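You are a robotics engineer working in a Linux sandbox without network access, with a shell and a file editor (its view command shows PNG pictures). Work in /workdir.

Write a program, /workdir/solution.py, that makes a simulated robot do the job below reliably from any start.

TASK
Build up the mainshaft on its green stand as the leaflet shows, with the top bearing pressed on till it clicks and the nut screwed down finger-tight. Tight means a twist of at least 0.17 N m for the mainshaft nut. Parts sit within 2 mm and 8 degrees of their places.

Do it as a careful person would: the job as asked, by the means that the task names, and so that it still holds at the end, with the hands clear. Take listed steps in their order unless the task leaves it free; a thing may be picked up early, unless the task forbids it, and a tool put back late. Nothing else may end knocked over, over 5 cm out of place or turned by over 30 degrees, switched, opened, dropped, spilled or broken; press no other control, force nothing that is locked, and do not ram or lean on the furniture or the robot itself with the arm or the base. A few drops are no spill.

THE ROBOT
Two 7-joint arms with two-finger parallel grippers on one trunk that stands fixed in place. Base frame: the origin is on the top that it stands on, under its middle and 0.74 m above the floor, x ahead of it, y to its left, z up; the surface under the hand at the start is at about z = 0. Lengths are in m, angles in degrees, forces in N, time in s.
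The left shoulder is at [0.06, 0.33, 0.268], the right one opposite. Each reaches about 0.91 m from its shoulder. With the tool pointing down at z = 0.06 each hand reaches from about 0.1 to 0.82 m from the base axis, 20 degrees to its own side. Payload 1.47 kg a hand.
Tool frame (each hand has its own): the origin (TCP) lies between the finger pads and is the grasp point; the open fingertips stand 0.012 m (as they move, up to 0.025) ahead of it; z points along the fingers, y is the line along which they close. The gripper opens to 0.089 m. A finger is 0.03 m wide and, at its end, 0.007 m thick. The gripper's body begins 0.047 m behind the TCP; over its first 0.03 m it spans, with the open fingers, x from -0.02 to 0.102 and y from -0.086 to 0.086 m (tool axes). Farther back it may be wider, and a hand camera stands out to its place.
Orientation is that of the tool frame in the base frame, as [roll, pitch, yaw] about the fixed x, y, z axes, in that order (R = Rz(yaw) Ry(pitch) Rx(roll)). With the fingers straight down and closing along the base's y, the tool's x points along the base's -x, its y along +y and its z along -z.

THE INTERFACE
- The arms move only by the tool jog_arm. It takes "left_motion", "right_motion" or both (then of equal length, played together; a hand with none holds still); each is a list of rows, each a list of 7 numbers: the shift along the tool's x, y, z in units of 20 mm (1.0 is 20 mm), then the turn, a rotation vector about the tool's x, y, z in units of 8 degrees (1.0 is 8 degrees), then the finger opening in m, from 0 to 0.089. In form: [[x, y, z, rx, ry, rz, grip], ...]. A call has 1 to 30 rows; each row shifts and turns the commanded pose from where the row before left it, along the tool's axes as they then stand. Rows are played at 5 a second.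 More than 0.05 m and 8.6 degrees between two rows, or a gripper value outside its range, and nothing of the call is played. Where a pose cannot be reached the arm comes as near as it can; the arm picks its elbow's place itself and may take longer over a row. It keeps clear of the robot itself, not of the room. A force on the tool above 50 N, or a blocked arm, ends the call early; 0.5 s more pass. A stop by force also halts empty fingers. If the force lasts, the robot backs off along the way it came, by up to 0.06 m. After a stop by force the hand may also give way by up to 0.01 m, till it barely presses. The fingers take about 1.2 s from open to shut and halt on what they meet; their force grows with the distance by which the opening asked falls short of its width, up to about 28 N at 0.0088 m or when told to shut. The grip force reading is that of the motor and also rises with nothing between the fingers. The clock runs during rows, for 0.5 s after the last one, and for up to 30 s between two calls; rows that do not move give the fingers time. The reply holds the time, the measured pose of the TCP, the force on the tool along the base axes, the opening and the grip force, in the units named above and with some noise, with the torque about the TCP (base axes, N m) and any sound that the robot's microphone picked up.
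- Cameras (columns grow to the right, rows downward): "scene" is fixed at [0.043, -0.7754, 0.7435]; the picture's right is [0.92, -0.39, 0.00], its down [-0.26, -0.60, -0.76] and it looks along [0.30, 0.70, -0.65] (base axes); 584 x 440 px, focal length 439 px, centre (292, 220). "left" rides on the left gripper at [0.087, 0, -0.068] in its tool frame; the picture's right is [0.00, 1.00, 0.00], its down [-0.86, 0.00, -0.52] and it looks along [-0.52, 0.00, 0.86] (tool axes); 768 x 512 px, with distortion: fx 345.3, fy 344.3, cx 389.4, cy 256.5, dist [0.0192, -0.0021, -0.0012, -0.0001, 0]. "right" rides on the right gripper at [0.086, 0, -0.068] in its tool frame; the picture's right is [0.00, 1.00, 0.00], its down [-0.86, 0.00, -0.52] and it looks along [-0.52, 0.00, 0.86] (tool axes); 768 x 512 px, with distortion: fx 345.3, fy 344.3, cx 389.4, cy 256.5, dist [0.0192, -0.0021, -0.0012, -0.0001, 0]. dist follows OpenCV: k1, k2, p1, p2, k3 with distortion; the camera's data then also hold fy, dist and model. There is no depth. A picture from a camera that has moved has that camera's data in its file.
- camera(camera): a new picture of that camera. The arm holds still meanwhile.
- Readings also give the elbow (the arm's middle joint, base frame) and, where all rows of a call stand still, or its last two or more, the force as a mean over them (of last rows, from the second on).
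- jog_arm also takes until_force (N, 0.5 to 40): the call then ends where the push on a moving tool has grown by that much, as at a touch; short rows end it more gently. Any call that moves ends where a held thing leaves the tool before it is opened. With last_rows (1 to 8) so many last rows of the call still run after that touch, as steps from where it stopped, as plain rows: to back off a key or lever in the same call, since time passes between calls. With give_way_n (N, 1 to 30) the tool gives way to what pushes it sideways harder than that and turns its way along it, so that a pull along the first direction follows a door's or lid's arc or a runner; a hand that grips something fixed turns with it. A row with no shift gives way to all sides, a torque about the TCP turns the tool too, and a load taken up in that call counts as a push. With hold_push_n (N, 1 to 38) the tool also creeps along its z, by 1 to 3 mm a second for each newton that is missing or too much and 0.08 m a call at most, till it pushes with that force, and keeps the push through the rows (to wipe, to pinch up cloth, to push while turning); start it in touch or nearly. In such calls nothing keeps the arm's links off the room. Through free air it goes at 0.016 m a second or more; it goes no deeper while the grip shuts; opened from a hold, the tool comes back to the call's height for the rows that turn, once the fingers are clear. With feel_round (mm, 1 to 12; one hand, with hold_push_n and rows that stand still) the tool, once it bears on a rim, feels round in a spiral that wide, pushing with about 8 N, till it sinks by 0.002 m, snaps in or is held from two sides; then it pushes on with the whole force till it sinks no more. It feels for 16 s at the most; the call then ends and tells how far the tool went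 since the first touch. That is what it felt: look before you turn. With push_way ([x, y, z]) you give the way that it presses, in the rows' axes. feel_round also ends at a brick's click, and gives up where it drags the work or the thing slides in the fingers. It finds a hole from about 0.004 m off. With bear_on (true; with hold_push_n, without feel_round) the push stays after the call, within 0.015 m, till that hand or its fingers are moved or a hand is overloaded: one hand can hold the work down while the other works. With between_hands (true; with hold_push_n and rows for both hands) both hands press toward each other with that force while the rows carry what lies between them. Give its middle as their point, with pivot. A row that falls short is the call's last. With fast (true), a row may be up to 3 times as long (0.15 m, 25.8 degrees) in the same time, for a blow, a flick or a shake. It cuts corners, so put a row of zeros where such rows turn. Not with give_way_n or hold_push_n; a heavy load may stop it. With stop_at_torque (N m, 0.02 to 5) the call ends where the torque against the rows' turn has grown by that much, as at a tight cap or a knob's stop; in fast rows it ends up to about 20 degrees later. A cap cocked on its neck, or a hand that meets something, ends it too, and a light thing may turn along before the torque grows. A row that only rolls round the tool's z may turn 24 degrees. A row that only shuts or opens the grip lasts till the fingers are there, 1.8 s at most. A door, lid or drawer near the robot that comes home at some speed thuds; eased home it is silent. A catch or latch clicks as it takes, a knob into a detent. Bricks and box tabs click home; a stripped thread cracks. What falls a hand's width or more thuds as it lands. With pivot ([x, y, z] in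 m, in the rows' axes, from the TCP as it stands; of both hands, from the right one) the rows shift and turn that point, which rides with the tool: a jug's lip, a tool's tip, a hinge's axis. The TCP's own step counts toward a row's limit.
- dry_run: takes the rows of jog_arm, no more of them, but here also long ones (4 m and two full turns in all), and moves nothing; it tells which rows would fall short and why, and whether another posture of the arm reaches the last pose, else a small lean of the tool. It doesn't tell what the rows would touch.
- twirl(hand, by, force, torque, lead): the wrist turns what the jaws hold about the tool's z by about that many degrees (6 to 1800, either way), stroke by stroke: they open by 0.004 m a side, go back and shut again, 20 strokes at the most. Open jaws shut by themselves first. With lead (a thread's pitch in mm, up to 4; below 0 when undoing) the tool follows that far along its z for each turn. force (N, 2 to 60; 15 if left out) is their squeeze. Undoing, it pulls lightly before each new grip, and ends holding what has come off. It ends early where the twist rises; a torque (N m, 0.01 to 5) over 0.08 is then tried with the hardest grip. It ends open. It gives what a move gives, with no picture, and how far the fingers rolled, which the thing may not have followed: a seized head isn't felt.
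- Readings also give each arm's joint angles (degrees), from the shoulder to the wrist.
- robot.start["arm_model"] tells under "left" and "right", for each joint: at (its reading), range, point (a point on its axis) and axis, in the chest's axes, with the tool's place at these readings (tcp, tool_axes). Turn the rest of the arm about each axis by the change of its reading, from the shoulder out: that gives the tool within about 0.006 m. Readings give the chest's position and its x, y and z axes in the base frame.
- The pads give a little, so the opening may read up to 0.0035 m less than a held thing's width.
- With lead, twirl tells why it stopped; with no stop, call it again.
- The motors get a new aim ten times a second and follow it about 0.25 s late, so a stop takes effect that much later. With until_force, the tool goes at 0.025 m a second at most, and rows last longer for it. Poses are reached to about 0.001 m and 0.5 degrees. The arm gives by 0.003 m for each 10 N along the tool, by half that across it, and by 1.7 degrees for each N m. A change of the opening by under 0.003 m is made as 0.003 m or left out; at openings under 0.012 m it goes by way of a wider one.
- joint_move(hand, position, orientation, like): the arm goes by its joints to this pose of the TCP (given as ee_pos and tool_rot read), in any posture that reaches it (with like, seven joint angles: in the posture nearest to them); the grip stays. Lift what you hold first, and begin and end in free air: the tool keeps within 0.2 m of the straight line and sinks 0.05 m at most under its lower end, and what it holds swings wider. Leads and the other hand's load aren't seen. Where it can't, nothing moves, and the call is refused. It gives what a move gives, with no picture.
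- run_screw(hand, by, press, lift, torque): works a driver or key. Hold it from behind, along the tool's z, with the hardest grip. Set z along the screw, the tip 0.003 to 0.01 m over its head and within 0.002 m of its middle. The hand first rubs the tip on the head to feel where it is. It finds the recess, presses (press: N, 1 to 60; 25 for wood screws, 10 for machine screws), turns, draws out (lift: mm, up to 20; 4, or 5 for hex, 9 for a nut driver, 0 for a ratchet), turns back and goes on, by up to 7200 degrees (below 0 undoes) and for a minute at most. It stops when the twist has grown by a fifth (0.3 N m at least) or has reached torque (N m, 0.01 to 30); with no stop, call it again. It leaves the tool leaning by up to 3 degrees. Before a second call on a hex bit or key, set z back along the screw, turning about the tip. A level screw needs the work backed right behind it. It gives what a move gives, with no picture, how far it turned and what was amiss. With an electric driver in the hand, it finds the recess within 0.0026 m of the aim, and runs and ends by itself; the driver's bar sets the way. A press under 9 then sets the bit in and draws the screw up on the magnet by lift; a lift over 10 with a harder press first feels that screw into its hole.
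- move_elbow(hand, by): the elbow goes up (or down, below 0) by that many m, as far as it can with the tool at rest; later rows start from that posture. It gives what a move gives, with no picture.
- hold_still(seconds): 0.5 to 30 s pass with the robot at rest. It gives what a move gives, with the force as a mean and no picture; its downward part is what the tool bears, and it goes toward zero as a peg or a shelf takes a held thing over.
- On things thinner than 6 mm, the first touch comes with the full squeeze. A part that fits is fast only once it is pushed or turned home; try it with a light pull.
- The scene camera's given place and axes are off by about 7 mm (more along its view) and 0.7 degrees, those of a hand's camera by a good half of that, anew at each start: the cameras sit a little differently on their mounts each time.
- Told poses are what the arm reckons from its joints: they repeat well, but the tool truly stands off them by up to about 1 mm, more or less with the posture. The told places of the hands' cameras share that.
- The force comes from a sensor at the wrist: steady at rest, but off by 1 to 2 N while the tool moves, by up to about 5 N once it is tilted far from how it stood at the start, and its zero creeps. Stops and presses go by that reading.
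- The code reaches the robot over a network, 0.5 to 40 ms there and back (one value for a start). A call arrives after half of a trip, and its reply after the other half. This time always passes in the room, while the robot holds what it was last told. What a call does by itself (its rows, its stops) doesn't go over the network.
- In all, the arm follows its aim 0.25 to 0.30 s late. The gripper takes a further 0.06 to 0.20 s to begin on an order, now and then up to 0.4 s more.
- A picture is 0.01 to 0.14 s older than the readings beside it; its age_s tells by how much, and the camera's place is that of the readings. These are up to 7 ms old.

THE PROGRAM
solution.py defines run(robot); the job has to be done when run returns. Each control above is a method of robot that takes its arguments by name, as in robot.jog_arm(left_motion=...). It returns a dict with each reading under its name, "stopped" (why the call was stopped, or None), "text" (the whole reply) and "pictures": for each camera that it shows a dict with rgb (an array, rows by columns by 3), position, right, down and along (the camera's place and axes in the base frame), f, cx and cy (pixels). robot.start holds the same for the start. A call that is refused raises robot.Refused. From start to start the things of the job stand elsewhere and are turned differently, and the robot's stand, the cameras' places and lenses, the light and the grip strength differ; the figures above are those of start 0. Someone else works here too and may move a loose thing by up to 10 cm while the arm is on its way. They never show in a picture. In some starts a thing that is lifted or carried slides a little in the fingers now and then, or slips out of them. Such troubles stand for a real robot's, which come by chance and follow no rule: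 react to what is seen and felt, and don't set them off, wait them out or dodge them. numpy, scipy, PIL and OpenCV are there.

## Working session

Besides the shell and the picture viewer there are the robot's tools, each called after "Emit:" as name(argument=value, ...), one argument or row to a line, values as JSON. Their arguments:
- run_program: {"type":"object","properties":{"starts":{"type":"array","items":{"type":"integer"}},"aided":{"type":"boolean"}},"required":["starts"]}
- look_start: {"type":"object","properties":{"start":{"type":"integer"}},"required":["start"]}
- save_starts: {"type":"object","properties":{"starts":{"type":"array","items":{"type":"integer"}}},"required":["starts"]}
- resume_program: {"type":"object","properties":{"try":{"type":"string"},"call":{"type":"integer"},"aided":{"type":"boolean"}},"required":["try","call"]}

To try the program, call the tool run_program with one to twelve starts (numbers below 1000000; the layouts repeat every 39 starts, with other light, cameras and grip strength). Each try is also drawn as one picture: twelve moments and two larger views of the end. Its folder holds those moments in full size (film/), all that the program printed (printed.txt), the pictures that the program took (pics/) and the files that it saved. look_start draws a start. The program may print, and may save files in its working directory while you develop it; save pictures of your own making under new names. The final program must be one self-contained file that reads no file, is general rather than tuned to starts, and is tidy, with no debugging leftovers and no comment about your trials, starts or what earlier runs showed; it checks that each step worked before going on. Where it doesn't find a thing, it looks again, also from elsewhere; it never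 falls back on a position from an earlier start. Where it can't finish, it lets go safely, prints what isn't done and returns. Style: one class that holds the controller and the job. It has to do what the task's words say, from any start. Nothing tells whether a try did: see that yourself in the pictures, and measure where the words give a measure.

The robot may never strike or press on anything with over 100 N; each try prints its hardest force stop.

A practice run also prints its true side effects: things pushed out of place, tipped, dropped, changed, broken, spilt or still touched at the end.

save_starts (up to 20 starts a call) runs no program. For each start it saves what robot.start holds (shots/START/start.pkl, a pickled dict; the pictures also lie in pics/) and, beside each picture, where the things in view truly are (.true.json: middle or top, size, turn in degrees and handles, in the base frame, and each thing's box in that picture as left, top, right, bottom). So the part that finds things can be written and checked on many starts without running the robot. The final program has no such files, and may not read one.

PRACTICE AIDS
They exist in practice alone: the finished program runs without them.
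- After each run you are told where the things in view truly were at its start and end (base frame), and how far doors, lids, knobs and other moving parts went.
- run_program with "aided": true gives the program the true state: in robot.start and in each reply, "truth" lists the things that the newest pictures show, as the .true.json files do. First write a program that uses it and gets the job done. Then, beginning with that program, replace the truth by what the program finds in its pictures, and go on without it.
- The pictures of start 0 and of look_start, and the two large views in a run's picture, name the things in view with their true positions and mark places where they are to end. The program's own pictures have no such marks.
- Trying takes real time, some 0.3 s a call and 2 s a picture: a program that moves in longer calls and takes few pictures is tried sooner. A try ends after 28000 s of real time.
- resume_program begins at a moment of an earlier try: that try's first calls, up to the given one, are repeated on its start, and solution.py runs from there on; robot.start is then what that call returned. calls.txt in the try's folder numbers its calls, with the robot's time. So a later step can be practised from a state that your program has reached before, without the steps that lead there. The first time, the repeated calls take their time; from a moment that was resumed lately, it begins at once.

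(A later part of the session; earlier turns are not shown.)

```bash
cd /workdir; cat src/a_head.py src/b_motion.py
```

```text
"""Builds up the gearbox mainshaft on its stand with a two-armed robot."""
import heapq
from collections import Counter
from contextlib import suppress
from types import SimpleNamespace as Record

import cv2
import numpy as np
from scipy import ndimage
from scipy.optimize import least_squares
from scipy.spatial.transform import Rotation

HANDS = ("left", "right")
UP = np.array([0.0, 0.0, 1.0])
WIDE = 0.089

# The leaflet's steps, each with the height at which the part's underside comes to rest.
STEPS = (("copper", 0.054), ("needle", 0.058), ("red", 0.058), ("brass", 0.078), ("hub", 0.084),
         ("shift", 0.081), ("brass", 0.102), ("needle", 0.102), ("blue", 0.102), ("yellow", 0.128),
         ("spacer", 0.145), ("green", 0.157), ("bearing", 0.173), ("washer", 0.187), ("nut", 0.190))

# Width, height, and how far above its underside the fingertips take hold of a part.
KINDS = {
    "copper": Record(name="copper thrust ring", width=0.042, height=0.004, hold=-0.001),
    "needle": Record(name="needle bearing", width=0.031, height=0.026, hold=0.013),
    "red": Record(name="red-ringed gear", width=0.057, height=0.026, hold=0.008),
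    "brass": Record(name="brass synchro ring", width=0.050, height=0.006, hold=-0.001),
    "hub": Record(name="synchro hub", width=0.045, height=0.018, hold=0.007),
    "shift": Record(name="shift sleeve", width=0.060, height=0.024, hold=0.013),
    "blue": Record(name="blue-ringed gear", width=0.052, height=0.025, hold=0.014),
    "yellow": Record(name="yellow-ringed gear", width=0.047, height=0.017, hold=0.006),
    "spacer": Record(name="distance sleeve", width=0.034, height=0.012, hold=0.003),
    "green": Record(name="green-ringed gear", width=0.040, height=0.015, hold=0.004),
    "bearing": Record(name="mainshaft bearing", width=0.047, height=0.014, hold=0.003),
    "washer": Record(name="lock washer", width=0.031, height=0.003, hold=-0.001),
    "nut": Record(name="mainshaft nut", width=0.024, height=0.013, hold=0.003),
}
# Each kind's shape in mm: the rings that make it up (bore radius, outer radius, bottom, top), and the
# circles that show as edges (radius, height, weight).
SHAPES = {
    "copper": (((13, 21, 0, 4),), ((20.4, 4, 1), (13.1, 4, 1), (20.6, 0.2, 0.8), (13.1, 0.2, 0.8))),
    "needle": (((13.2, 15.5, 0, 26),), ((15.3, 26, 1), (13.2, 26, 0.7), (15.3, 0, 1))),
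    "red": (((15.9, 28.5, 0, 18), (15.9, 20, 18, 26)), ((15.9, 26, 1), (20, 26, 0.8), (23.4, 20, 0.8), (28.5, 0, 0.2))),
    "brass": (((20.3, 24.7, 0, 6),), ((20.3, 6, 1), (20.3, 0, 1), (24.7, 6, 0.5), (24.7, 0, 0.4))),
    "hub": (((13, 22.5, 0, 18),), ((22.5, 18, 1), (13.2, 18, 0.8), (22.5, 0, 0.8))),
    "shift": (((26.2, 29.9, 0, 24), (23, 27, 3, 21)),
              ((26.2, 24, 1), (23, 21, 1), (23, 3, 1), (29.7, 23, 0.7), (29.9, 16, 0.8), (29.9, 8, 0.8), (29.9, 0.5, 0.8))),
    "blue": (((15.8, 26, 6, 25),), ((22.6, 25, 1), (17.8, 25, 1), (15.8, 25, 0.7), (26, 6, 0.2))),
    "yellow": (((12.9, 23.3, 0, 17),), ((20.5, 17, 1), (15.4, 17, 1), (12.9, 17, 0.5), (23.3, 0, 0.2))),
    "spacer": (((13.2, 16.9, 0, 12),), ((13.4, 12, 1), (16.4, 12, 1), (16.8, 0.2, 0.6), (13.3, 0.2, 0.6))),
    "green": (((13, 20, 0, 15),), ((17.5, 15, 1), (13.9, 15, 1), (20, 0, 0.2))),
    "bearing": (((10.2, 23.4, 0, 14),), ((20, 14, 1), (13.6, 14, 1), (10.4, 14, 0.8), (22.8, 14, 0.7), (23.3, 0.3, 0.4))),
    "washer": (((8.3, 15.4, 0, 3),), ((15.2, 3, 1), (8.4, 3, 1), (15.2, 0, 1), (8.4, 0, 1))),
    "nut": (((7.4, 11.9, 0, 13),), ((7.4, 13, 1), (11.9, 13, 1.5), (11.9, 0, 0.6))),
    "tip": (((0, 8, 0, 20),), ((7.7, 20, 3),)),
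}
# A circle on each kind's top (radius and height in mm), and its colour there beside the grey bench's:
# the logarithms of red and of blue over green, and the least and the most of the brightness.
FACES = {
    "copper": (17, 4, 0.48, -0.48, -1.3, 1), "needle": (14.2, 26, -0.02, 0.05, -3, -0.5),
    "red": (22, 20, 0.73, -0.05, -1.3, 1), "brass": (22, 6, 0.23, -0.73, -1.3, 1),
    "hub": (17.5, 18, -0.04, 0.08, -3, -0.3), "shift": (27.3, 24, 0, 0, -0.8, 1),
    "blue": (20.2, 25, -0.44, 0.52, -1.3, 1), "yellow": (17.5, 17, 0.16, -1.1, -1.3, 1),
    "spacer": (14.7, 12, 0, 0, -0.7, 1), "green": (15.5, 15, -0.7, -0.5, -1.3, 1),
    "bearing": (16.5, 14, 0, 0.02, -3, -0.3), "washer": (12, 3, -0.03, 0.07, -3, -0.5),
    "nut": (10, 13, 0, 0, -0.7, 1),
}
BLACK = ("needle", "hub", "washer")
SPLINED = ("hub", "yellow", "green")
# Where a part's underside stops until it is pressed or screwed home.
CATCHES = {"bearing": 0.175, "nut": 0.1997}
NUT_PITCH = 1.5
NUT_TORQUE = 0.25
SHAFT_TOP = 0.208
SPLINE_TOP = 0.173
BOARD = 0.009
PEDESTAL = 0.008
WOOD = (0.13, -0.2)
NOTHING = (np.zeros((0, 3)), np.zeros(0))
EMPTY = Record(centre=np.array([0.0, 0.0, 0.02]), axis=-UP)
PALM = 0.047
LENS = np.array([0.087, 0.0, -0.068])
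GAZE = np.array([[0.0, 1.0, 0.0], [-0.857, 0.0, -0.515], [-0.515, 0.0, 0.857]])

# Balls that fill an arm: joint, axis and distance along it, axis and distance aside, radius.
NEAR_BALLS = ((1, 2, 0.0, 1, 0.0, 0.05), (1, 2, 0.0, 1, 0.045, 0.05), (1, 2, 0.0, 1, 0.085, 0.05),
              (1, 2, 0.07, 1, 0.08, 0.048), (1, 2, 0.115, 1, 0.04, 0.048), (1, 2, 0.15, 1, 0.0, 0.047),
              (1, 2, 0.2, 1, 0.0, 0.046), (1, 2, 0.25, 1, 0.0, 0.046))
ELBOW_BALLS = ((3, 4, 0.0, 3, 0.0, 0.048), (3, 4, 0.0, 3, -0.045, 0.046), (3, 4, 0.0, 3, -0.085, 0.046),
               (4, 4, -0.3, 3, -0.07, 0.044), (4, 4, -0.26, 3, -0.03, 0.043), (4, 4, -0.22, 3, 0.0, 0.042))
FAR_BALLS = ((4, 4, -0.17, 5, 0.0, 0.04), (4, 4, -0.12, 5, -0.035, 0.032), (4, 4, -0.08, 5, -0.06, 0.03),
             (4, 4, -0.04, 5, -0.06, 0.032), (4, 4, 0.0, 5, -0.055, 0.04), (4, 4, 0.0, 5, 0.0, 0.043))
# Balls that fill the wrist, the gripper's body and its camera: place in the tool frame, radius.
BODY_BALLS = ((0, 0, -0.27, 0.041), (0, 0, -0.235, 0.041), (0, 0, -0.2, 0.041), (0, 0, -0.165, 0.041),
              (0, 0, -0.13, 0.039), (0, 0.02, -0.1, 0.032), (0, -0.02, -0.1, 0.032),
              (0, 0, -0.07, 0.023), (0, 0.03, -0.07, 0.023), (0, -0.03, -0.07, 0.023),
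              (0.085, 0, -0.068, 0.021), (0.058, 0, -0.098, 0.014))
# Balls that fill a finger: x, y from its pad outward, z from its tip, radius.
FINGER_BALLS = ((0, 0.024, -0.06, 0.02), (0, 0.012, -0.04, 0.017),
                (-0.009, 0.005, -0.02, 0.006), (0.009, 0.005, -0.02, 0.006),
                (-0.0115, 0.0035, -0.0035, 0.0035), (0, 0.0035, -0.0035, 0.0035),
                (0.0115, 0.0035, -0.0035, 0.0035))


class MainshaftBuilder:
    """The controller of both arms and the job that it does."""

    def __init__(self, robot):
        self.robot = robot
        self.state = robot.start
        self.arms = {hand: self.read_arm(hand) for hand in HANDS}
        self.random = np.random.default_rng(0)
        self.sounds = ""
        self.stand = None
        self.stack_top = 0.0
        self.free_ahead = 0.0
        self.views = []
        self.parts = []
        self.refuted = []
        self.boards = []
        self.clutter = np.zeros((0, 4))
        self.bare = np.zeros((0, 3))
        self.needed = [name for name, _ in STEPS]
        self.mishaps = 0
        self.surveyed = False
        self.on_the_shaft = False

    # ------------------------------------------------------------------ geometry

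    @staticmethod
    def unit(vector):
        return vector / np.maximum(np.linalg.norm(vector, axis=-1, keepdims=True), 1e-12)

    @staticmethod
    def turn(axis, degrees):
        return Rotation.from_rotvec(np.radians(degrees) * np.asarray(axis, float)).as_matrix()

    @staticmethod
    def angle(a, b):
        """Degrees between two unit vectors."""
        return float(np.degrees(np.arccos(np.clip(a @ b, -1, 1))))

    @classmethod
    def swing(cls, a, b):
        """The smallest rotation that takes the unit vector a to b."""
        about = np.cross(a, b)
        if np.linalg.norm(about) < 1e-9:
            about = np.cross(a, (0.8, 0.6, 0.0))
        return cls.turn(cls.unit(about), cls.angle(a, b))

    @classmethod
    def down(cls, yaw, pitch=0.0):
        """Tool axes with the fingers down; the camera looks toward yaw, and pitch lowers it."""
        return cls.turn(UP, yaw) @ cls.turn((0, 1, 0), -pitch) @ np.diag([-1.0, 1.0, -1.0])

    @staticmethod
    def tip_reach(opening):
        """How far the fingertips stand ahead of the TCP at this opening."""
        return float(np.sqrt(0.055 ** 2 - (opening / 2 - 0.009) ** 2)) - 0.030

    # ---------------------------------------------------------------- kinematics

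    def read_arm(self, hand):
        model = self.state["arm_model"][hand]
        chest = np.array(self.state["chest position"])
        return Record(at=np.array(model["at"]), range=np.array(model["range"]),
                      point=np.array(model["point"]) + chest, axis=self.unit(np.array(model["axis"])),
                      tcp=np.array(model["tcp"]) + chest,
                      axes=Rotation.from_matrix(np.array(model["tool_axes"]).T).as_matrix(),
                      side=1 if hand == "right" else -1, aim=self.pose(hand), opening=WIDE,
                      held=None, way_out=None, mount=np.zeros(6), grey=None,
                      over_shaft=False, watch=None, tip=None, shaft=None)

    def pose(self, hand):
        return (np.array(self.state[hand + "_ee_pos"]),
                Rotation.from_euler("xyz", self.state[hand + "_tool_rot"], degrees=True).as_matrix())

    def joints(self, hand):
        return np.array(self.state[hand + "_joint angles"])

    def chain(self, hand, q):
        """Joint points, joint axes, TCP and tool axes for each posture in q."""
        arm, q = self.arms[hand], np.atleast_2d(q)
        rot, shift = np.broadcast_to(np.eye(3), (len(q), 3, 3)), np.zeros((len(q), 3))
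        points, axes = np.empty((2, len(q), 7, 3))
        for i in range(7):
            points[:, i], axes[:, i] = rot @ arm.point[i] + shift, rot @ arm.axis[i]
            rot = rot @ Rotation.from_rotvec(np.outer(np.radians(q[:, i] - arm.at[i]), arm.axis[i])).as_matrix()
            shift = points[:, i] - rot @ arm.point[i]
        return points, axes, rot @ arm.tcp + shift, rot @ arm.axes

    def solve(self, hand, place, axes, seeds, keep_elbow=False, rounds=30):
        """Postures near the seeds that reach the poses, and which of them are valid."""
        q = np.array(np.atleast_2d(seeds), float)
        for _ in range(rounds):
            points, about, tcp, rot = self.chain(hand, q)
            twist = Rotation.from_matrix(axes @ rot.transpose(0, 2, 1)).as_rotvec()
            error = np.hstack([place - tcp, 0.3 * twist])
            jac = np.concatenate([np.cross(about, tcp[:, None] - points), 0.3 * about], axis=2)
            if keep_elbow:
                jac[:, 2] = 0
            gram = jac.transpose(0, 2, 1) @ jac + 1e-4 * np.eye(6)
            step = np.degrees(jac @ np.linalg.solve(gram, error[..., None]))[..., 0]
            q += step / np.maximum(1, np.abs(step).max(axis=1, keepdims=True) / 30)
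        if keep_elbow:
            q[:, ::2] = (q[:, ::2] + 180) % 360 - 180
        limits = self.arms[hand].range
        inside = ((q > limits[:, 0] + 3) & (q < limits[:, 1] - 3)).all(axis=1)
        return q, inside & (np.linalg.norm(error, axis=1) < 3e-4)

    def postures(self, hand, places, axes, swivels=(0,), wrists=(0,)):
        """Postures that reach the given poses, with the index of the pose that each reaches."""
        arm = self.arms[hand]
        places, axes = np.atleast_2d(places), np.reshape(axes, (-1, 3, 3))
        way = places - 0.2 * axes[:, :, 2] - arm.point[0]
        bearing = arm.side * np.degrees(np.arctan2(way[:, 1], way[:, 0]))
        seeds = np.array([[b - swivel, -10, swivel, 130, wrist, 50 if abs(wrist) < 120 else -30, 0]
                          for b in bearing for swivel in swivels for wrist in wrists])
        index = np.repeat(np.arange(len(places)), len(swivels) * len(wrists))
        q, valid = self.solve(hand, places[index], axes[index], seeds, keep_elbow=True)
        return q[valid], index[valid]

    # ----------------------------------------------------------------- clearance

    def hand_balls(self, hand, places, axes, opening, with_load=True):
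        """Middles and radii of the balls that fill the hand at each of these poses."""
        reach = self.tip_reach(opening)
        balls = list(BODY_BALLS) + [(x, side * (y + opening / 2), z + reach, radius)
                                    for x, y, z, radius in FINGER_BALLS for side in (-1, 1)]
        load = self.arms[hand].held
        if load is not None and with_load:
            kind = KINDS[load.kind]
            balls.append((*load.centre, np.hypot(kind.width, kind.height) / 2))
        balls = np.array(balls)
        return places[:, None] + balls[:, :3] @ axes.transpose(0, 2, 1), balls[:, 3]

    def link_balls(self, hand, points, about, table):
        joint, first, along, second, aside, radius = np.array(table).T
        offset = along[:, None] * about[:, first.astype(int)] + aside[:, None] * about[:, second.astype(int)]
        return points[:, joint.astype(int)] + self.arms[hand].side * offset, radius

    @staticmethod
    def post_distance(points, posts):
        """Distance of points from the nearest upright cylinder (x, y, radius, top)."""
        if not len(posts):
            return np.full(points.shape[:-1], 1.0)
        aside = np.hypot(points[..., :1] - posts[:, 0], points[..., 1:2] - posts[:, 1]) - posts[:, 2]
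        above = points[..., 2:] - posts[:, 3]
        outside = np.hypot(np.maximum(aside, 0), np.maximum(above, 0))
        return (outside + np.minimum(np.maximum(aside, above), 0)).min(axis=-1)

    def body_posts(self):
        """The robot's own columns as upright cylinders."""
        posts = [(0, 0, 0.05, 0.06), (0.03, 0, 0.038, 0.105), (-0.025, 0, 0.038, 0.105), (-0.08, 0, 0.038, 0.105)]
        for arm in self.arms.values():
            x, y = arm.point[0, :2]
            posts += [(x, y, 0.047, 0.27), (x, y, 0.063, 0.011), (x - 0.065, y, 0.028, 0.05)]
        return np.array(posts)

    def stand_posts(self):
        """The stand with all that is on it as upright cylinders; till it is found, all places where it may be."""
        if self.stand is None:
            return np.array([(0.3, -0.1, 0.5, SHAFT_TOP)])
        x, y = self.stand
        bolts = [(x + a, y + b, 0.008, 0.017) for a in (-0.037, 0.037) for b in (-0.037, 0.037)]
        return np.array([(x, y, 0.0125, SHAFT_TOP), (x, y, 0.027, 0.032), (x, y, 0.022, 0.054),
                         (x, y, 0.03, self.stack_top), (x - 0.03, y, 0.007, 0.027), *bolts])

    def part_posts(self, without=None):
        posts = []
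        for part in self.parts:
            if part is not without:
                kind, lean = KINDS[part.kind], np.hypot(*part.axis[:2])
                top = part.centre[2] + (kind.height * abs(part.axis[2]) + kind.width * lean) / 2
                posts.append((*part.centre[:2], (kind.width + kind.height * lean * 0.6) / 2, top))
        return np.array(posts).reshape(-1, 4)

    def side_wall(self):
        """How far to the left the bench is free of the wall at its end."""
        return 0.65 if self.stand is None else max(0.65, self.stand[1] + 1.03)

    def body_distance(self, points):
        """Distance of points from the robot's columns and its mast."""
        offset, mast = points - (-0.005, 0, 0.1), self.unit(np.array([-0.2, 0, 0.9]))
        from_mast = np.linalg.norm(offset - np.maximum(offset @ mast, 0)[..., None] * mast, axis=-1) - 0.025
        return np.minimum(self.post_distance(points, self.body_posts()), from_mast)

    def room_distance(self, points):
        """Distance of points from the fixed things: the robot's body, the stand, the leaflets and the walls."""
        front = max(self.free_ahead, 0.19 + (self.stand[0] if self.stand is not None else 0.23))
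        from_leaflet = np.maximum(0.8 * (front - points[..., 0]) + 0.6 * points[..., 2], points[..., 2] - 0.275)
        from_wall = np.minimum(0.7 - points[..., 0], self.side_wall() - points[..., 1])
        from_stand = self.post_distance(points, self.stand_posts())
        return np.min([self.body_distance(points), from_stand, from_leaflet, from_wall], axis=0)

    def clearance(self, hand, q, opening=None, floor=None):
        """The least gap between the arm in each posture and the robot and the room.

        Without a floor, the other arm is taken as parked and the hand is only held against the robot.
        """
        points, about, tcp, axes = self.chain(hand, q)
        opening = self.arms[hand].opening if opening is None else opening
        near, near_r = self.link_balls(hand, points, about, NEAR_BALLS)
        elbow, elbow_r = self.link_balls(hand, points, about, ELBOW_BALLS)
        far, far_r = self.link_balls(hand, points, about, FAR_BALLS)
        grip, grip_r = self.hand_balls(hand, tcp, axes, opening, with_load=floor is not None)
        outer, outer_r = np.concatenate([far, grip], axis=1), np.r_[far_r, grip_r]
        moving, moving_r = np.concatenate([near[:, 5:], elbow, outer], axis=1), np.r_[near_r[5:], elbow_r, outer_r]
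        other = HANDS[hand == "left"]
        points, about, tcp, axes = self.chain(other, self.rest(other) if floor is None else self.joints(other))
        links, links_r = self.link_balls(other, points, about, NEAR_BALLS + ELBOW_BALLS + FAR_BALLS)
        fist, fist_r = self.hand_balls(other, tcp, axes, WIDE)

        def gap(a, a_radius, b, b_radius):
            square = (a * a).sum(-1)[:, :, None] + (b * b).sum(-1)[:, None] - 2 * a @ b.transpose(0, 2, 1)
            return (np.sqrt(np.maximum(square, 0)) - a_radius[:, None] - b_radius).min(axis=(1, 2))

        gaps = [gap(outer, outer_r, near, near_r),
                gap(grip[:, 5:], grip_r[5:], far[:, :3], far_r[:3]),
                gap(moving, moving_r, np.concatenate([links, fist], axis=1), np.r_[links_r, fist_r]) - 0.025,
                (self.room_distance(moving) - moving_r)[:, :-len(grip_r) + 5 if floor is None else None].min(axis=1),
                (elbow[..., 2] - elbow_r).min(axis=1) - 0.25, (far[..., 2] - far_r).min(axis=1) - 0.08]
        if floor is not None:
            gaps.append((grip[..., 2] - grip_r).min(axis=1) - floor)
            gaps.append((self.post_distance(grip, self.clutter) - grip_r).min(axis=1))
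        return np.min(gaps, axis=0)

    # -------------------------------------------------------------------- motion

    def note(self, reply):
        self.state = reply
        self.sounds += "".join(line for line in reply["text"].splitlines() if line.startswith("heard"))
        return reply

    def rows(self, hand, place, axes, opening, stride):
        """Rows that lead straight from the commanded pose to this one."""
        start, rot = self.arms[hand].aim
        twist = Rotation.from_matrix(rot.T @ axes).as_rotvec()
        count = max(1, int(np.ceil(max(np.linalg.norm(place - start) / stride,
                                       np.degrees(np.linalg.norm(twist)) / 8))))
        rows = []
        for _ in range(count):
            rows.append([*map(float, rot.T @ (place - start) / count / 0.02),
                         *map(float, np.degrees(twist) / count / 8), float(opening)])
            rot = rot @ Rotation.from_rotvec(twist / count).as_matrix()
        return rows

    def move(self, hand, place=None, axes=None, opening=None, stride=0.04, **options):
        """Moves the tool along a straight line; tells whether it got there without a stop."""
        arm = self.arms[hand]
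        place = arm.aim[0] if place is None else np.asarray(place, float)
        axes = arm.aim[1] if axes is None else axes
        arm.opening = arm.opening if opening is None else float(np.clip(opening, 0, WIDE))
        rows = self.rows(hand, place, axes, arm.opening, stride)
        for first in range(0, len(rows), 30):
            if self.note(self.robot.jog_arm(**{hand + "_motion": rows[first:first + 30]}, **options))["stopped"]:
                arm.aim = self.pose(hand)
                return False
        arm.aim = (place, axes)
        return np.linalg.norm(self.pose(hand)[0] - place) < 0.004

    def move_exactly(self, hand, place, axes=None):
        """Moves there, then works off the sideways error that the joints' play leaves."""
        arm = self.arms[hand]
        if not self.move(hand, place, axes, stride=0.02):
            return False
        for _ in range(5):
            error = (place - self.pose(hand)[0]) * (1, 1, 0)
            if np.linalg.norm(error) < 0.00035:
                break
            arm.aim = (place - 0.7 * error, arm.aim[1])
            self.move(hand, place)
        return True

    def free_way(self, hand, a, b, margin):
        """Whether the joints can go straight from a to b, with the tool near its straight line."""
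        share = np.linspace(0, 1, int(np.abs(b - a).max() / 3) + 3)[:, None]
        q = a + share * (b - a)
        tcp = self.chain(hand, q)[2]
        if (np.linalg.norm(tcp - tcp[0] - share * (tcp[-1] - tcp[0]), axis=1).max() > 0.15
                or tcp[:, 2].min() < min(tcp[0, 2], tcp[-1, 2]) - 0.025):
            return False
        gap = self.clearance(hand, q, floor=0.03)
        from_ends = 0.1 * np.minimum(np.linalg.norm(tcp - tcp[0], axis=1), np.linalg.norm(tcp - tcp[-1], axis=1))
        return bool((gap >= np.minimum(margin, min(gap[0], gap[-1]) - 0.002 + from_ends)).all())

    def route(self, hand, goal, margin=0.03):
        """Postures that lead from the present one to the goal through free air, or None."""
        start, limits = self.joints(hand), self.arms[hand].range
        if self.free_way(hand, start, goal, margin):
            return [goal]
        for count, spread in ((200, (10, 15, 0, 15, 0, 0, 0)), (400, (25, 25, 0, 25, 0, 8, 30)), (500, (25,) * 7)):
            aside = self.random.normal(0, spread, (count, 7))
            aside[:, 5] -= aside[:, 1] + aside[:, 3]
            vias = start + self.random.choice(np.linspace(0, 1, 5), (count, 1)) * (goal - start) + aside
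            vias = np.clip(vias, limits[:, 0] + 5, limits[:, 1] - 5)
            vias = vias[self.clearance(hand, vias, floor=0.1) > margin + 0.01][:count // 4]
            nodes = np.vstack([start, goal, vias])
            cost = np.linalg.norm((nodes[:, None] - nodes) * (1, 1, 1, 1, 0.7, 0.7, 0.4), axis=2) + 15
            queue, reached = [(0.0, 0.0, (0,))], set()
            for _ in range(4 * count):
                if not queue:
                    break
                _, spent, path = heapq.heappop(queue)
                last = path[-1]
                if last in reached or (last and not self.free_way(hand, nodes[path[-2]], nodes[last], margin)):
                    continue
                if last == 1:
                    return list(nodes[list(path[1:])])
                reached.add(last)
                for i in set(range(len(nodes))) - reached:
                    heapq.heappush(queue, (spent + cost[last, i] + (i != 1) * cost[i, 1],
                                           spent + cost[last, i], path + (i,)))
        return None

    def swing_to(self, hand, q):
        """Moves by the joints to a posture; tells whether it got there."""
        _, _, (place,), (axes,) = self.chain(hand, q)
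        try:
            self.note(self.robot.joint_move(
                hand=hand, position=place.tolist(), like=q.tolist(),
                orientation=Rotation.from_matrix(axes).as_euler("xyz", degrees=True).tolist()))
        except self.robot.Refused as why:
            print("refused", hand, self.joints(hand), q.round(), why)  # DEBUG
            return False
        self.arms[hand].aim = self.pose(hand) if self.state["stopped"] else (place, axes)
        return not self.state["stopped"] and np.abs(self.joints(hand) - q).max() < 20

    def travel(self, hand, goal):
        """Takes the arm to a posture through free air; tells whether it got there."""
        for _ in range(4):
            way = self.route(hand, goal)
            if way is None:
                return False
            if all(self.swing_to(hand, q) for q in way):
                return True
            if self.state["stopped"]:
                break
        return False

    def rest(self, hand):
        """The posture in which an arm is folded away on its own side, short of the wall."""
        room = (self.side_wall() - 0.15 - self.arms[hand].point[0, 1]) / 0.35
        first = -np.degrees(np.arcsin(room)) if hand == "left" and room < 1 else -100
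        return np.array([first, -25, 0, 135, 0, 70, np.clip(self.joints(hand)[6], -90, 90)])

    def parked(self, hand):
        return np.abs(self.joints(hand) - self.rest(hand))[:6].max() < 12

    def park(self, hand):
        return self.parked(hand) or self.travel(hand, self.rest(hand))
```

```bash
cd /workdir; cat src/c1_views.py src/c2_calib.py src/c3_fit.py
```

```text
    # ------------------------------------------------------------------ pictures

    def blockers(self, hand, q):
        """Middles and radii of the balls that can hide the bench from this hand's camera."""
        fixed = [(x, y, z, radius * 1.05) for x, y, radius, top in (*self.body_posts(), *self.stand_posts())
                 if radius < 0.1 for z in np.arange(0, top - 0.6 * radius, radius)]
        fixed += [(-0.005 - 0.22 * rise, 0, 0.1 + rise, 0.027) for rise in np.arange(0, 0.4, 0.03)]
        middles, radii = [np.tile(np.array(fixed)[:, :3], (len(q), 1, 1))], [np.array(fixed)[:, 3]]
        for name, arm in self.arms.items():
            points, about, tcp, axes = self.chain(name, q if name == hand else np.tile(self.joints(name), (len(q), 1)))
            links, links_r = self.link_balls(name, points, about, NEAR_BALLS + ELBOW_BALLS + FAR_BALLS)
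            fist, fist_r = self.hand_balls(name, tcp, axes, arm.opening)
            kept = (np.linalg.norm(fist[0] - tcp[0] - axes[0] @ LENS, axis=1) > 0.05) | (name != hand)
            middles += [links, fist[:, kept]]
            radii += [links_r, np.maximum(fist_r[kept], 0.004 + fist_r[kept] * 0.9)]
        return np.concatenate(middles, axis=1), np.concatenate(radii)

    @staticmethod
    def hidden(eye, points, middles, radii):
        """Which of the points lie behind a ball, as seen from the eye."""
        rays, offsets = points - eye, middles - eye
        length = np.linalg.norm(rays, axis=-1, keepdims=True)
        along = (rays / length) @ offsets.T
        return ((along > 0) & (along < length) & ((offsets ** 2).sum(axis=1) - along ** 2 < radii ** 2)).any(axis=-1)

    def picture(self, hand):
        shot = self.robot.camera(camera=hand)["pictures"][hand]
        middles, radii = self.blockers(hand, self.joints(hand)[None])
        view = Record(hand=hand, rgb=np.asarray(shot["rgb"]), blockers=(middles[0], radii),
                      told=(np.array(shot["position"]), np.array([shot["right"], shot["down"], shot["along"]])),
                      focal=np.array([shot["f"], shot["fy"]]), centre=np.array([shot["cx"], shot["cy"]]),
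                      dist=np.array(shot["dist"]))
        view.eye, view.axes = self.mounted(view, self.arms[hand].mount)
        return view

    @staticmethod
    def mounted(view, mount):
        """The camera's place and axes, set right by the shift and turn of its mount."""
        eye, axes = view.told
        return eye + mount[:3] @ axes, Rotation.from_rotvec(mount[3:]).as_matrix() @ axes

    @staticmethod
    def project(view, points):
        """Pixels at which the points show."""
        local = (points - view.eye) @ view.axes.T
        depth = np.maximum(local[..., 2], 1e-3)
        x, y = np.clip(local[..., 0] / depth, -2, 2), np.clip(local[..., 1] / depth, -2, 2)
        k1, k2, p1, p2, k3 = view.dist
        square = x * x + y * y
        scale = 1 + square * (k1 + square * (k2 + square * k3))
        return view.centre + view.focal * np.stack([x * scale + 2 * p1 * x * y + p2 * (square + 2 * x * x),
                                                    y * scale + 2 * p2 * x * y + p1 * (square + 2 * y * y)], axis=-1)

    @staticmethod
    def rays(view, pixels):
        """Unit rays through these pixels, in the camera's axes."""
        matrix = np.array([[view.focal[0], 0, view.centre[0]], [0, view.focal[1], view.centre[1]], [0, 0, 1]])
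        flat = cv2.undistortPoints(np.reshape(pixels, (-1, 1, 2)).astype(float), matrix, view.dist)[:, 0]
        return np.c_[flat, np.ones(len(flat))] / np.sqrt(1 + (flat ** 2).sum(axis=1, keepdims=True))

    @staticmethod
    def sample(image, pixels):
        """The image's values at these pixels."""
        count = pixels.size // 2
        padded = np.zeros((count // 256 + 1, 256, 2), np.float32)
        padded.reshape(-1, 2)[:count] = pixels.reshape(-1, 2)
        values = cv2.remap(image, padded, None, cv2.INTER_LINEAR, borderMode=cv2.BORDER_REPLICATE)
        return values.reshape(-1, *image.shape[2:])[:count].reshape(*pixels.shape[:-1], *image.shape[2:])

    def shows(self, view, points):
        """Which of the points are in the picture, with nothing of the robot or the stand before them."""
        pixels = self.project(view, points)
        inside = ((pixels > 3) & (pixels < np.array(view.rgb.shape[1::-1]) - 4)).all(axis=-1)
        return inside & ~self.hidden(view.eye, points, *view.blockers)

    @staticmethod
    def grid(low, high, step, height):
        """Points of a level grid; rows run along x, columns along y."""
        x, y = np.meshgrid(np.arange(low[0], high[0], step), np.arange(low[1], high[1], step), indexing="ij")
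        return np.stack([x, y, np.full(x.shape, float(height))], axis=-1)

    def from_above(self, view, image, points):
        """The image as it lies on a level grid, and where the grid is in sight."""
        coarse = self.shows(view, points[::4, ::4]).astype(np.uint8)
        seen = cv2.erode(coarse, np.ones((2, 2), np.uint8), anchor=(0, 0)).repeat(4, axis=0).repeat(4, axis=1)
        return self.sample(image, self.project(view, points)), seen[:len(points), :points.shape[1]] > 0

    def look_over(self, hand, cells, height, most, enough=0.04):
        """Takes the pictures that together show these points of the bench best; returns them."""
        arm, views = self.arms[hand], []
        spots = self.grid(cells.min(axis=0) - 0.1, cells.max(axis=0) + 0.11, 0.1, height).reshape(-1, 3)
        spots[:, :2] += self.random.uniform(-0.03, 0.03, (len(spots), 2))
        spots = spots[(np.linalg.norm((spots - arm.point[0])[:, :2], axis=1) < 0.55) & (spots[:, 0] > 0)]
        if not len(spots):
            return views
        bearings = np.degrees(np.arctan2(*(spots - arm.point[0])[:, 1::-1].T))
        axes = np.array([self.down(bearing + yaw, pitch) for bearing in bearings
                         for yaw, pitch in ((180, -25), (180, 0), (90, -20), (-90, -20), (30, -25), (-30, -25))])
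        q, _ = self.postures(hand, spots.repeat(6, axis=0) - axes @ LENS, axes)
        q = q[(np.abs(q[:, [3, 4, 6]]) < (165, 60, 165)).all(axis=1)]
        if len(q):
            q = q[self.clearance(hand, q, floor=0.06) > 0.035]
        if not len(q):
            return views
        (middles, radii), (_, _, places, axes) = self.blockers(hand, q), self.chain(hand, q)
        worth = np.zeros((len(q), len(cells)))
        for i, eye in enumerate(places + axes @ LENS):
            local = (cells - eye) @ axes[i] @ GAZE.T
            inside = (np.abs(local[:, :2]) < local[:, 2:] * (1.0, 0.64)).all(axis=1)
            worth[i] = inside * ~self.hidden(eye, cells, middles[i], radii + 0.004) * self.unit(eye - cells)[:, 2] ** 4
        need = np.ones(len(cells))
        while len(views) < most and (worth @ need).max() > enough * len(cells) ** 0.5 * 10:
            best = np.argmax(worth @ need / (1 + np.abs(q - self.joints(hand)).max(axis=1) / 800))
            if self.travel(hand, q[best]):
                views.append(self.picture(hand))
                need *= 1 - 0.85 * worth[best]
            worth[best] = 0
        return views

    # ------------------------------------------------------ the stand and the shaft

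    def green_plate(self, view):
        """The place in a picture that is most like the stand's green square, and how like it is."""
        points = self.grid((0.05, -0.65), (0.48, 0.4), 0.002, 0.01)
        rgb, seen = self.from_above(view, cv2.GaussianBlur(view.rgb.astype(np.float32), (0, 0), 1.2), points)
        seen[[0, -1]] = seen[:, [0, -1]] = False
        red, green, blue = np.moveaxis(rgb + 6, -1, 0)
        mask = ((green > 1.12 * red) & (green > 1.03 * blue)).astype(np.float32)
        inside, outside = mask * seen, np.maximum(mask, ~seen).astype(np.float32)

        def band(image, small, large):
            sums = [cv2.boxFilter(image, -1, (side, side), normalize=False, borderType=cv2.BORDER_REPLICATE)
                    for side in (small, large)]
            return (sums[1] - sums[0]) / (large ** 2 - small ** 2)

        likeness = band(inside, 29, 49) - 2 * band(outside, 53, 63)
        best = np.unravel_index(np.argmax(likeness), likeness.shape)
        return points[best][:2], likeness[best]

    def find_stand(self):
        """Looks for the stand from more and more places, till one picture shows it clearly enough."""
        seen = [(None, 0.0)]
        for attempt in range(5):
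            for hand in ("right", "left"):
                middle = np.array([0.27, -self.arms[hand].side * (0.12, 0.33)[attempt % 2]])
                cells = self.grid(middle - 0.12, middle + 0.13, 0.04, 0).reshape(-1, 3)
                seen += map(self.green_plate, self.look_over(hand, cells, 0.42, 1 + attempt // 2, 0))
                place, likeness = max(seen, key=lambda pair: pair[1])
                if likeness > 0.64 - 0.05 * attempt:
                    self.stand = place
                    return
        raise RuntimeError("the green stand was not found")

    def circle_shaft(self, hand):
        """Pictures of the shaft from all sides, for which only the wrist turns."""
        arm = self.arms[hand]
        arm.shaft = self.stand
        plans = self.shaft_plans(hand, Record(centre=np.zeros(3), axis=-UP), 0.16)
        arm.watch, views = plans[0].hover if len(plans) > 10 else None, []
        for wrist in np.arange(-150, 151, 60) if arm.watch is not None else ():
            if self.travel(hand, np.r_[arm.watch[:6], wrist]):
                views.append(self.picture(hand))
        return views

    def bench_grid(self, step, height):
        """A level grid over the part of the bench on which the parts may lie."""
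        x, y = self.stand
        return self.grid((-0.06, y - 0.52), (x + 0.28, y + 0.54), step, height)

    def bench_grey(self, views):
        """The colour that the grey bench has in these pictures."""
        points = self.bench_grid(0.01, 0).reshape(-1, 3)
        colours = np.vstack([self.sample(view.rgb, self.project(view, points))[self.shows(view, points)]
                             for view in views]) + 8.0
        warmth = colours[:, 0] / colours[:, 2]
        return np.median(colours[warmth < np.percentile(warmth, 45)], axis=0)

    def tint(self, view, colours):
        """Colours beside the bench's: the logarithms of red and of blue over green, and of the brightness."""
        return np.log((colours + 8.0) / self.arms[view.hand].grey) @ np.array([[1, 0, 1 / 3], [-1, -1, 1 / 3], [0, 1, 1 / 3]])

    def common_marks(self, views):
        """Marks on the bench that show in two pictures: both indices, and the pixels in each."""
        points, flats, marks = self.bench_grid(0.001, 0.004), [], []
        for view in views:
            flat, seen = self.from_above(view, np.log(view.rgb.mean(axis=2, dtype=np.float32) + 12), points)
            fine = cv2.GaussianBlur(flat, (0, 0), 1.2) - cv2.GaussianBlur(flat, (0, 0), 6)
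            seen &= self.unit(view.eye - points)[..., 2] > 0.6
            flats.append(((128 + 127 * np.tanh(fine / 0.15)).astype(np.uint8),
                          cv2.erode(seen.astype(np.uint8), np.ones((25, 25), np.uint8), borderValue=0)))
        for i, j in zip(*np.triu_indices(len(views), 1)):
            (a, in_a), (b, in_b) = flats[i], flats[j]
            here = cv2.goodFeaturesToTrack(a, 150, 0.002, 14, mask=in_a & in_b, blockSize=9)
            if here is None:
                continue
            there = cv2.calcOpticalFlowPyrLK(a, b, here, None, winSize=(21, 21), maxLevel=2)[0]
            window = np.mgrid[-9:10:2, -9:10:2].reshape(2, -1).T
            patches = [self.sample(image.astype(np.float32), at + window) for image, at in ((a, here), (b, there))]
            alike = np.prod([self.unit(p - p.mean(axis=1, keepdims=True)) for p in patches], axis=0).sum(axis=1)
            good = (alike > 0.85) & (np.linalg.norm(there - here, axis=2)[:, 0] < 25)
            pixels = [self.project(views[k], points[0, 0] + 0.001 * np.c_[at[good, 0, ::-1], np.zeros(good.sum())])
                      for k, at in ((i, here), (j, there))]
            marks += [(i, j, *pair) for pair in np.hstack(pixels)]
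        return np.array(marks).reshape(-1, 6)

    def calibrate(self, hand, views, exact):
        """Finds how the camera sits on its mount: the rays to a mark must meet, most of them on the bench.

        The first views, as many as exact tells, differ by a turn of the wrist alone and count most.
        """
        marks = self.common_marks(views)
        index = marks[:, :2].astype(int).T
        local = [self.rays(views[0], marks[:, 2:4]), self.rays(views[0], marks[:, 4:6])]
        weight = np.where((index < exact).all(axis=0), 1 / 0.0002, 1 / 0.0008)

        def meeting(mount):
            eyes, axes = map(np.array, zip(*(self.mounted(view, mount) for view in views)))
            a, b = (np.einsum("ni,nij->nj", rays, axes[k]) for rays, k in zip(local, index))
            across, base = np.cross(a, b), eyes[index[1]] - eyes[index[0]]
            length = (np.cross(base, b) * across).sum(axis=1) / (across * across).sum(axis=1)
            return (base * self.unit(across)).sum(axis=1), eyes[index[0], 2] + length * a[:, 2], np.linalg.norm(across, axis=1)

        def errors(mount, level):
            gap, height, spread = meeting(mount)
            return np.r_[gap * weight, level * (height - ground) * spread / 0.0008, mount / (0.004, 0.004, 0.008, 0.007, 0.007, 0.007)]

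        mount, ground = np.zeros(6), 0.0
        mount = least_squares(errors, mount, args=(0,), loss="soft_l1", x_scale=0.001).x
        heights = meeting(mount)[1]
        counts = ndimage.gaussian_filter1d(np.histogram(heights, np.arange(-0.02, 0.0301, 0.0005))[0].astype(float), 2)
        level = -0.01975 + 0.0005 * np.argmax(np.sqrt(counts[:-18] * counts[18:]))
        ground = BOARD * (heights > level + BOARD / 2)
        on_ground = np.abs(heights - level - ground) < 0.003
        mount = least_squares(errors, mount, args=(on_ground,), loss="soft_l1", x_scale=0.001).x
        mount = least_squares(errors, mount, args=(on_ground,), loss="cauchy", x_scale=0.001).x
        self.dbg = (meeting(mount), weight, on_ground, level, ground)  # DEBUG
        self.arms[hand].mount, self.arms[hand].grey = mount, self.bench_grey(views)
        for view in views:
            view.eye, view.axes = self.mounted(view, mount)

    # --------------------------------------------------------- fitting part shapes

    @staticmethod
    def edge_field(rgb, blur=0.6, faint=0.018):
        """Where an image has edges, and their direction as the cosine and sine of twice the angle."""
        smooth = cv2.GaussianBlur(rgb.astype(np.float32), (0, 0), blur)
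        grey = smooth.mean(axis=2)
        dx, dy = (cv2.Scharr(1.8 * smooth - 0.8 * grey[..., None], -1, x, 1 - x, scale=1 / 32) for x in (1, 0))
        xx, yy, xy = ((a * b).mean(axis=2) for a, b in ((dx, dx), (dy, dy), (dx, dy)))
        strongest = cv2.dilate(xx + yy, np.ones((2 * round(blur) + 1,) * 2))
        least = (faint * (grey + 10)) ** 2 / (blur + 0.4) + 2 * np.percentile((xx + yy)[::2, ::2], 35)
        return (np.dstack([xx - yy, 2 * xy]) / (strongest + least)[..., None]).astype(np.float32)

    def patch(self, view, point, radius):
        """The edges of a picture round a point: sharp, a little blurred, and much blurred."""
        scale = view.focal[0] / max((point - view.eye) @ view.axes[2], 0.04)
        middle, size = self.project(view, point), np.array(view.rgb.shape[1::-1])
        low = np.clip(middle - 1.4 * radius * scale, 0, size - 8).astype(int)
        high = np.clip(middle + 1.4 * radius * scale, low + 8, size).astype(int)
        rgb = view.rgb[low[1]:high[1], low[0]:high[0]]
        sharp, smooth = self.edge_field(rgb), self.edge_field(rgb, 0.4 + 0.0007 * scale)
        return Record(view=view, corner=low, scale=scale,
                      fields=(1.5 * cv2.GaussianBlur(sharp, (0, 0), 0.5), 1.15 * smooth,
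                              0.5 * smooth + cv2.GaussianBlur(smooth, (0, 0), 0.001 * scale)))

    @staticmethod
    def outline(kind, eye):
        """Points, directions and weights of the edges that show from the eye, from the part's middle."""
        rings, circles = (np.array(table, float) for table in SHAPES[kind])
        eye = eye * 1000 + (0, 0, rings[:, 3].max() / 2)
        around = np.tile(np.radians(np.arange(5, 360, 10)), len(circles))
        radius, height, weight = circles.repeat(36, axis=0).T
        facing = np.where((kind == "nut") & (radius > 10), (around // (np.pi / 3) + 0.5) * np.pi / 3, around)
        radius = radius / np.cos(around - facing)
        points = np.c_[radius * np.cos(around), radius * np.sin(around), height]
        ways = np.c_[-np.sin(facing), np.cos(facing), 0 * facing]
        _, wall, bottom, top = rings[0]
        aside = np.hypot(*eye[:2])
        sides = np.arctan2(eye[1], eye[0]) + np.arccos(min(wall / aside, 1)) * np.array([-1, 1])
        if kind == "nut":
            sides, wall = np.radians(np.arange(0, 360, 60)), wall / np.cos(np.pi / 6)
        lines = [(wall * np.cos(side), wall * np.sin(side), z) for side in sides for z in np.linspace(bottom, top, 9)[1::2]]
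        points, ways = np.vstack([points, lines]), np.vstack([ways, np.tile(UP, (len(lines), 1))])
        facing = abs(eye[2]) / np.linalg.norm(eye)
        weight = np.r_[weight * min(0.2 + 2.5 * facing, 1),
                       np.full(len(lines), (top - bottom) / 10 * np.sqrt(1 - facing ** 2))]
        rays = (eye - points) / np.linalg.norm(eye - points, axis=1, keepdims=True)
        ahead = points[:, None] + rays[:, None] * np.array([-1.5, 1, 2, 3, 5, 7, 10, 13, 17, 21, 25, 30])[:, None]
        out, up = np.hypot(ahead[..., :1], ahead[..., 1:2]), ahead[..., 2:]
        solid = ((out > rings[:, 0] + 0.2) & (out < rings[:, 1] - 0.2) & (up > rings[:, 2]) & (up < rings[:, 3])).any(axis=2)
        free, weight = ~solid[:, 1:].any(axis=1), weight * np.where(solid[:, 0] & (kind in BLACK), 0.4, 1)
        return (points[free] - (0, 0, rings[:, 3].max() / 2)) / 1000, ways[free], weight[free]

    @staticmethod
    def axes_of(part):
        return np.c_[part.mark, np.cross(part.axis, part.mark), part.axis]

    def agreement(self, part, patches, steps, level):
        """How well the pictures' edges follow the part's after each small shift and turn of the part.

        Also gives the quadratic form that tells how far a step moves the edges.
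        """
        axes = self.axes_of(part)
        total, weights, form = np.zeros(len(steps)), 0.0, np.zeros((6, 6))
        for patch in patches:
            view = patch.view
            points, ways, weight = self.outline(part.kind, (view.eye - part.centre) @ axes)
            arms, ways = points @ axes.T, ways @ axes.T
            shown = self.shows(view, part.centre + arms)
            arms, ways, weight = arms[shown], ways[shown], weight[shown]
            pixels = self.project(view, part.centre + arms + 1e-4 * np.eye(4, 3, -1)[:, None])
            slope = (pixels[1:] - pixels[0]).transpose(1, 2, 0) / 1e-4
            x, y = self.unit(np.einsum("nij,nj->ni", slope, ways)).T
            slope = np.concatenate([slope, np.cross(arms[:, None], slope)], axis=2)
            moved = (steps @ slope.reshape(-1, 6).T).reshape(len(steps), -1, 2) + (pixels[0] - patch.corner)
            wanted = weight[:, None] * np.c_[y * y - x * x, -2 * x * y]
            total += self.sample(patch.fields[level], moved).reshape(len(steps), -1) @ wanted.ravel()
            across = (slope[:, 0] * y[:, None] - slope[:, 1] * x[:, None]) / patch.scale
            form, weights = form + across.T @ (across * weight[:, None]), weights + weight.sum()
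        return total / max(weights, 25), form / max(weights, 25)

    def fit(self, part, patches, spread, frame=np.eye(3), rounds=9, tries=200):
        """The part, shifted and turned till its edges lie on those of the pictures, with their agreement.

        The spread tells how far off it may be along the frame's axes (m) and about them (radians).
        """
        part = Record(**vars(part))
        basis = np.kron(np.eye(2), frame.T) * np.array(spread)[:, None]
        gone, steps = np.zeros(6), self.random.standard_normal((3 * tries, 6))
        for size in 0.0007 * 0.7 ** np.arange(rounds):
            level = 2 if size > 0.0004 else int(size > 0.0002 or part.kind == "hub")
            steps[0] = 0
            scores, form = self.agreement(part, patches, steps @ basis, level)
            order = np.argsort(0.004 * ((gone + steps) ** 2).sum(axis=1) - scores)
            step, part.score = steps[order[0]], scores[order[0]]
            gone, turn = gone + step, Rotation.from_rotvec((step @ basis)[3:]).as_matrix()
            part.centre, part.axis, part.mark = part.centre + (step @ basis)[:3], turn @ part.axis, turn @ part.mark
            scatter = np.linalg.cholesky(np.linalg.inv(3 * np.eye(6) + basis @ form @ basis.T / size ** 2))
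            parents = steps[order[self.random.exponential(tries / 40, tries).astype(int) % tries]]
            steps = parents - step + self.random.standard_normal((tries, 6)) @ scatter.T * 0.7
        return part

    def best_patches(self, views, point, radius, most):
        """Patches of the pictures that show the place round a point best."""
        ring = point + radius * 0.6 * np.array([(0, 0, 0), (1, 0, 0), (0, 1, 0), (-1, 0, 0), (0, -1, 0)])
        worth = np.array([self.shows(view, ring).mean() ** 3 * self.unit(view.eye - point)[2] ** 2
                          / np.linalg.norm(view.eye - point) for view in views])
        return [self.patch(views[i], point, radius) for i in np.argsort(-worth)[:most] if worth[i] > 0.3 * worth.max()]
```

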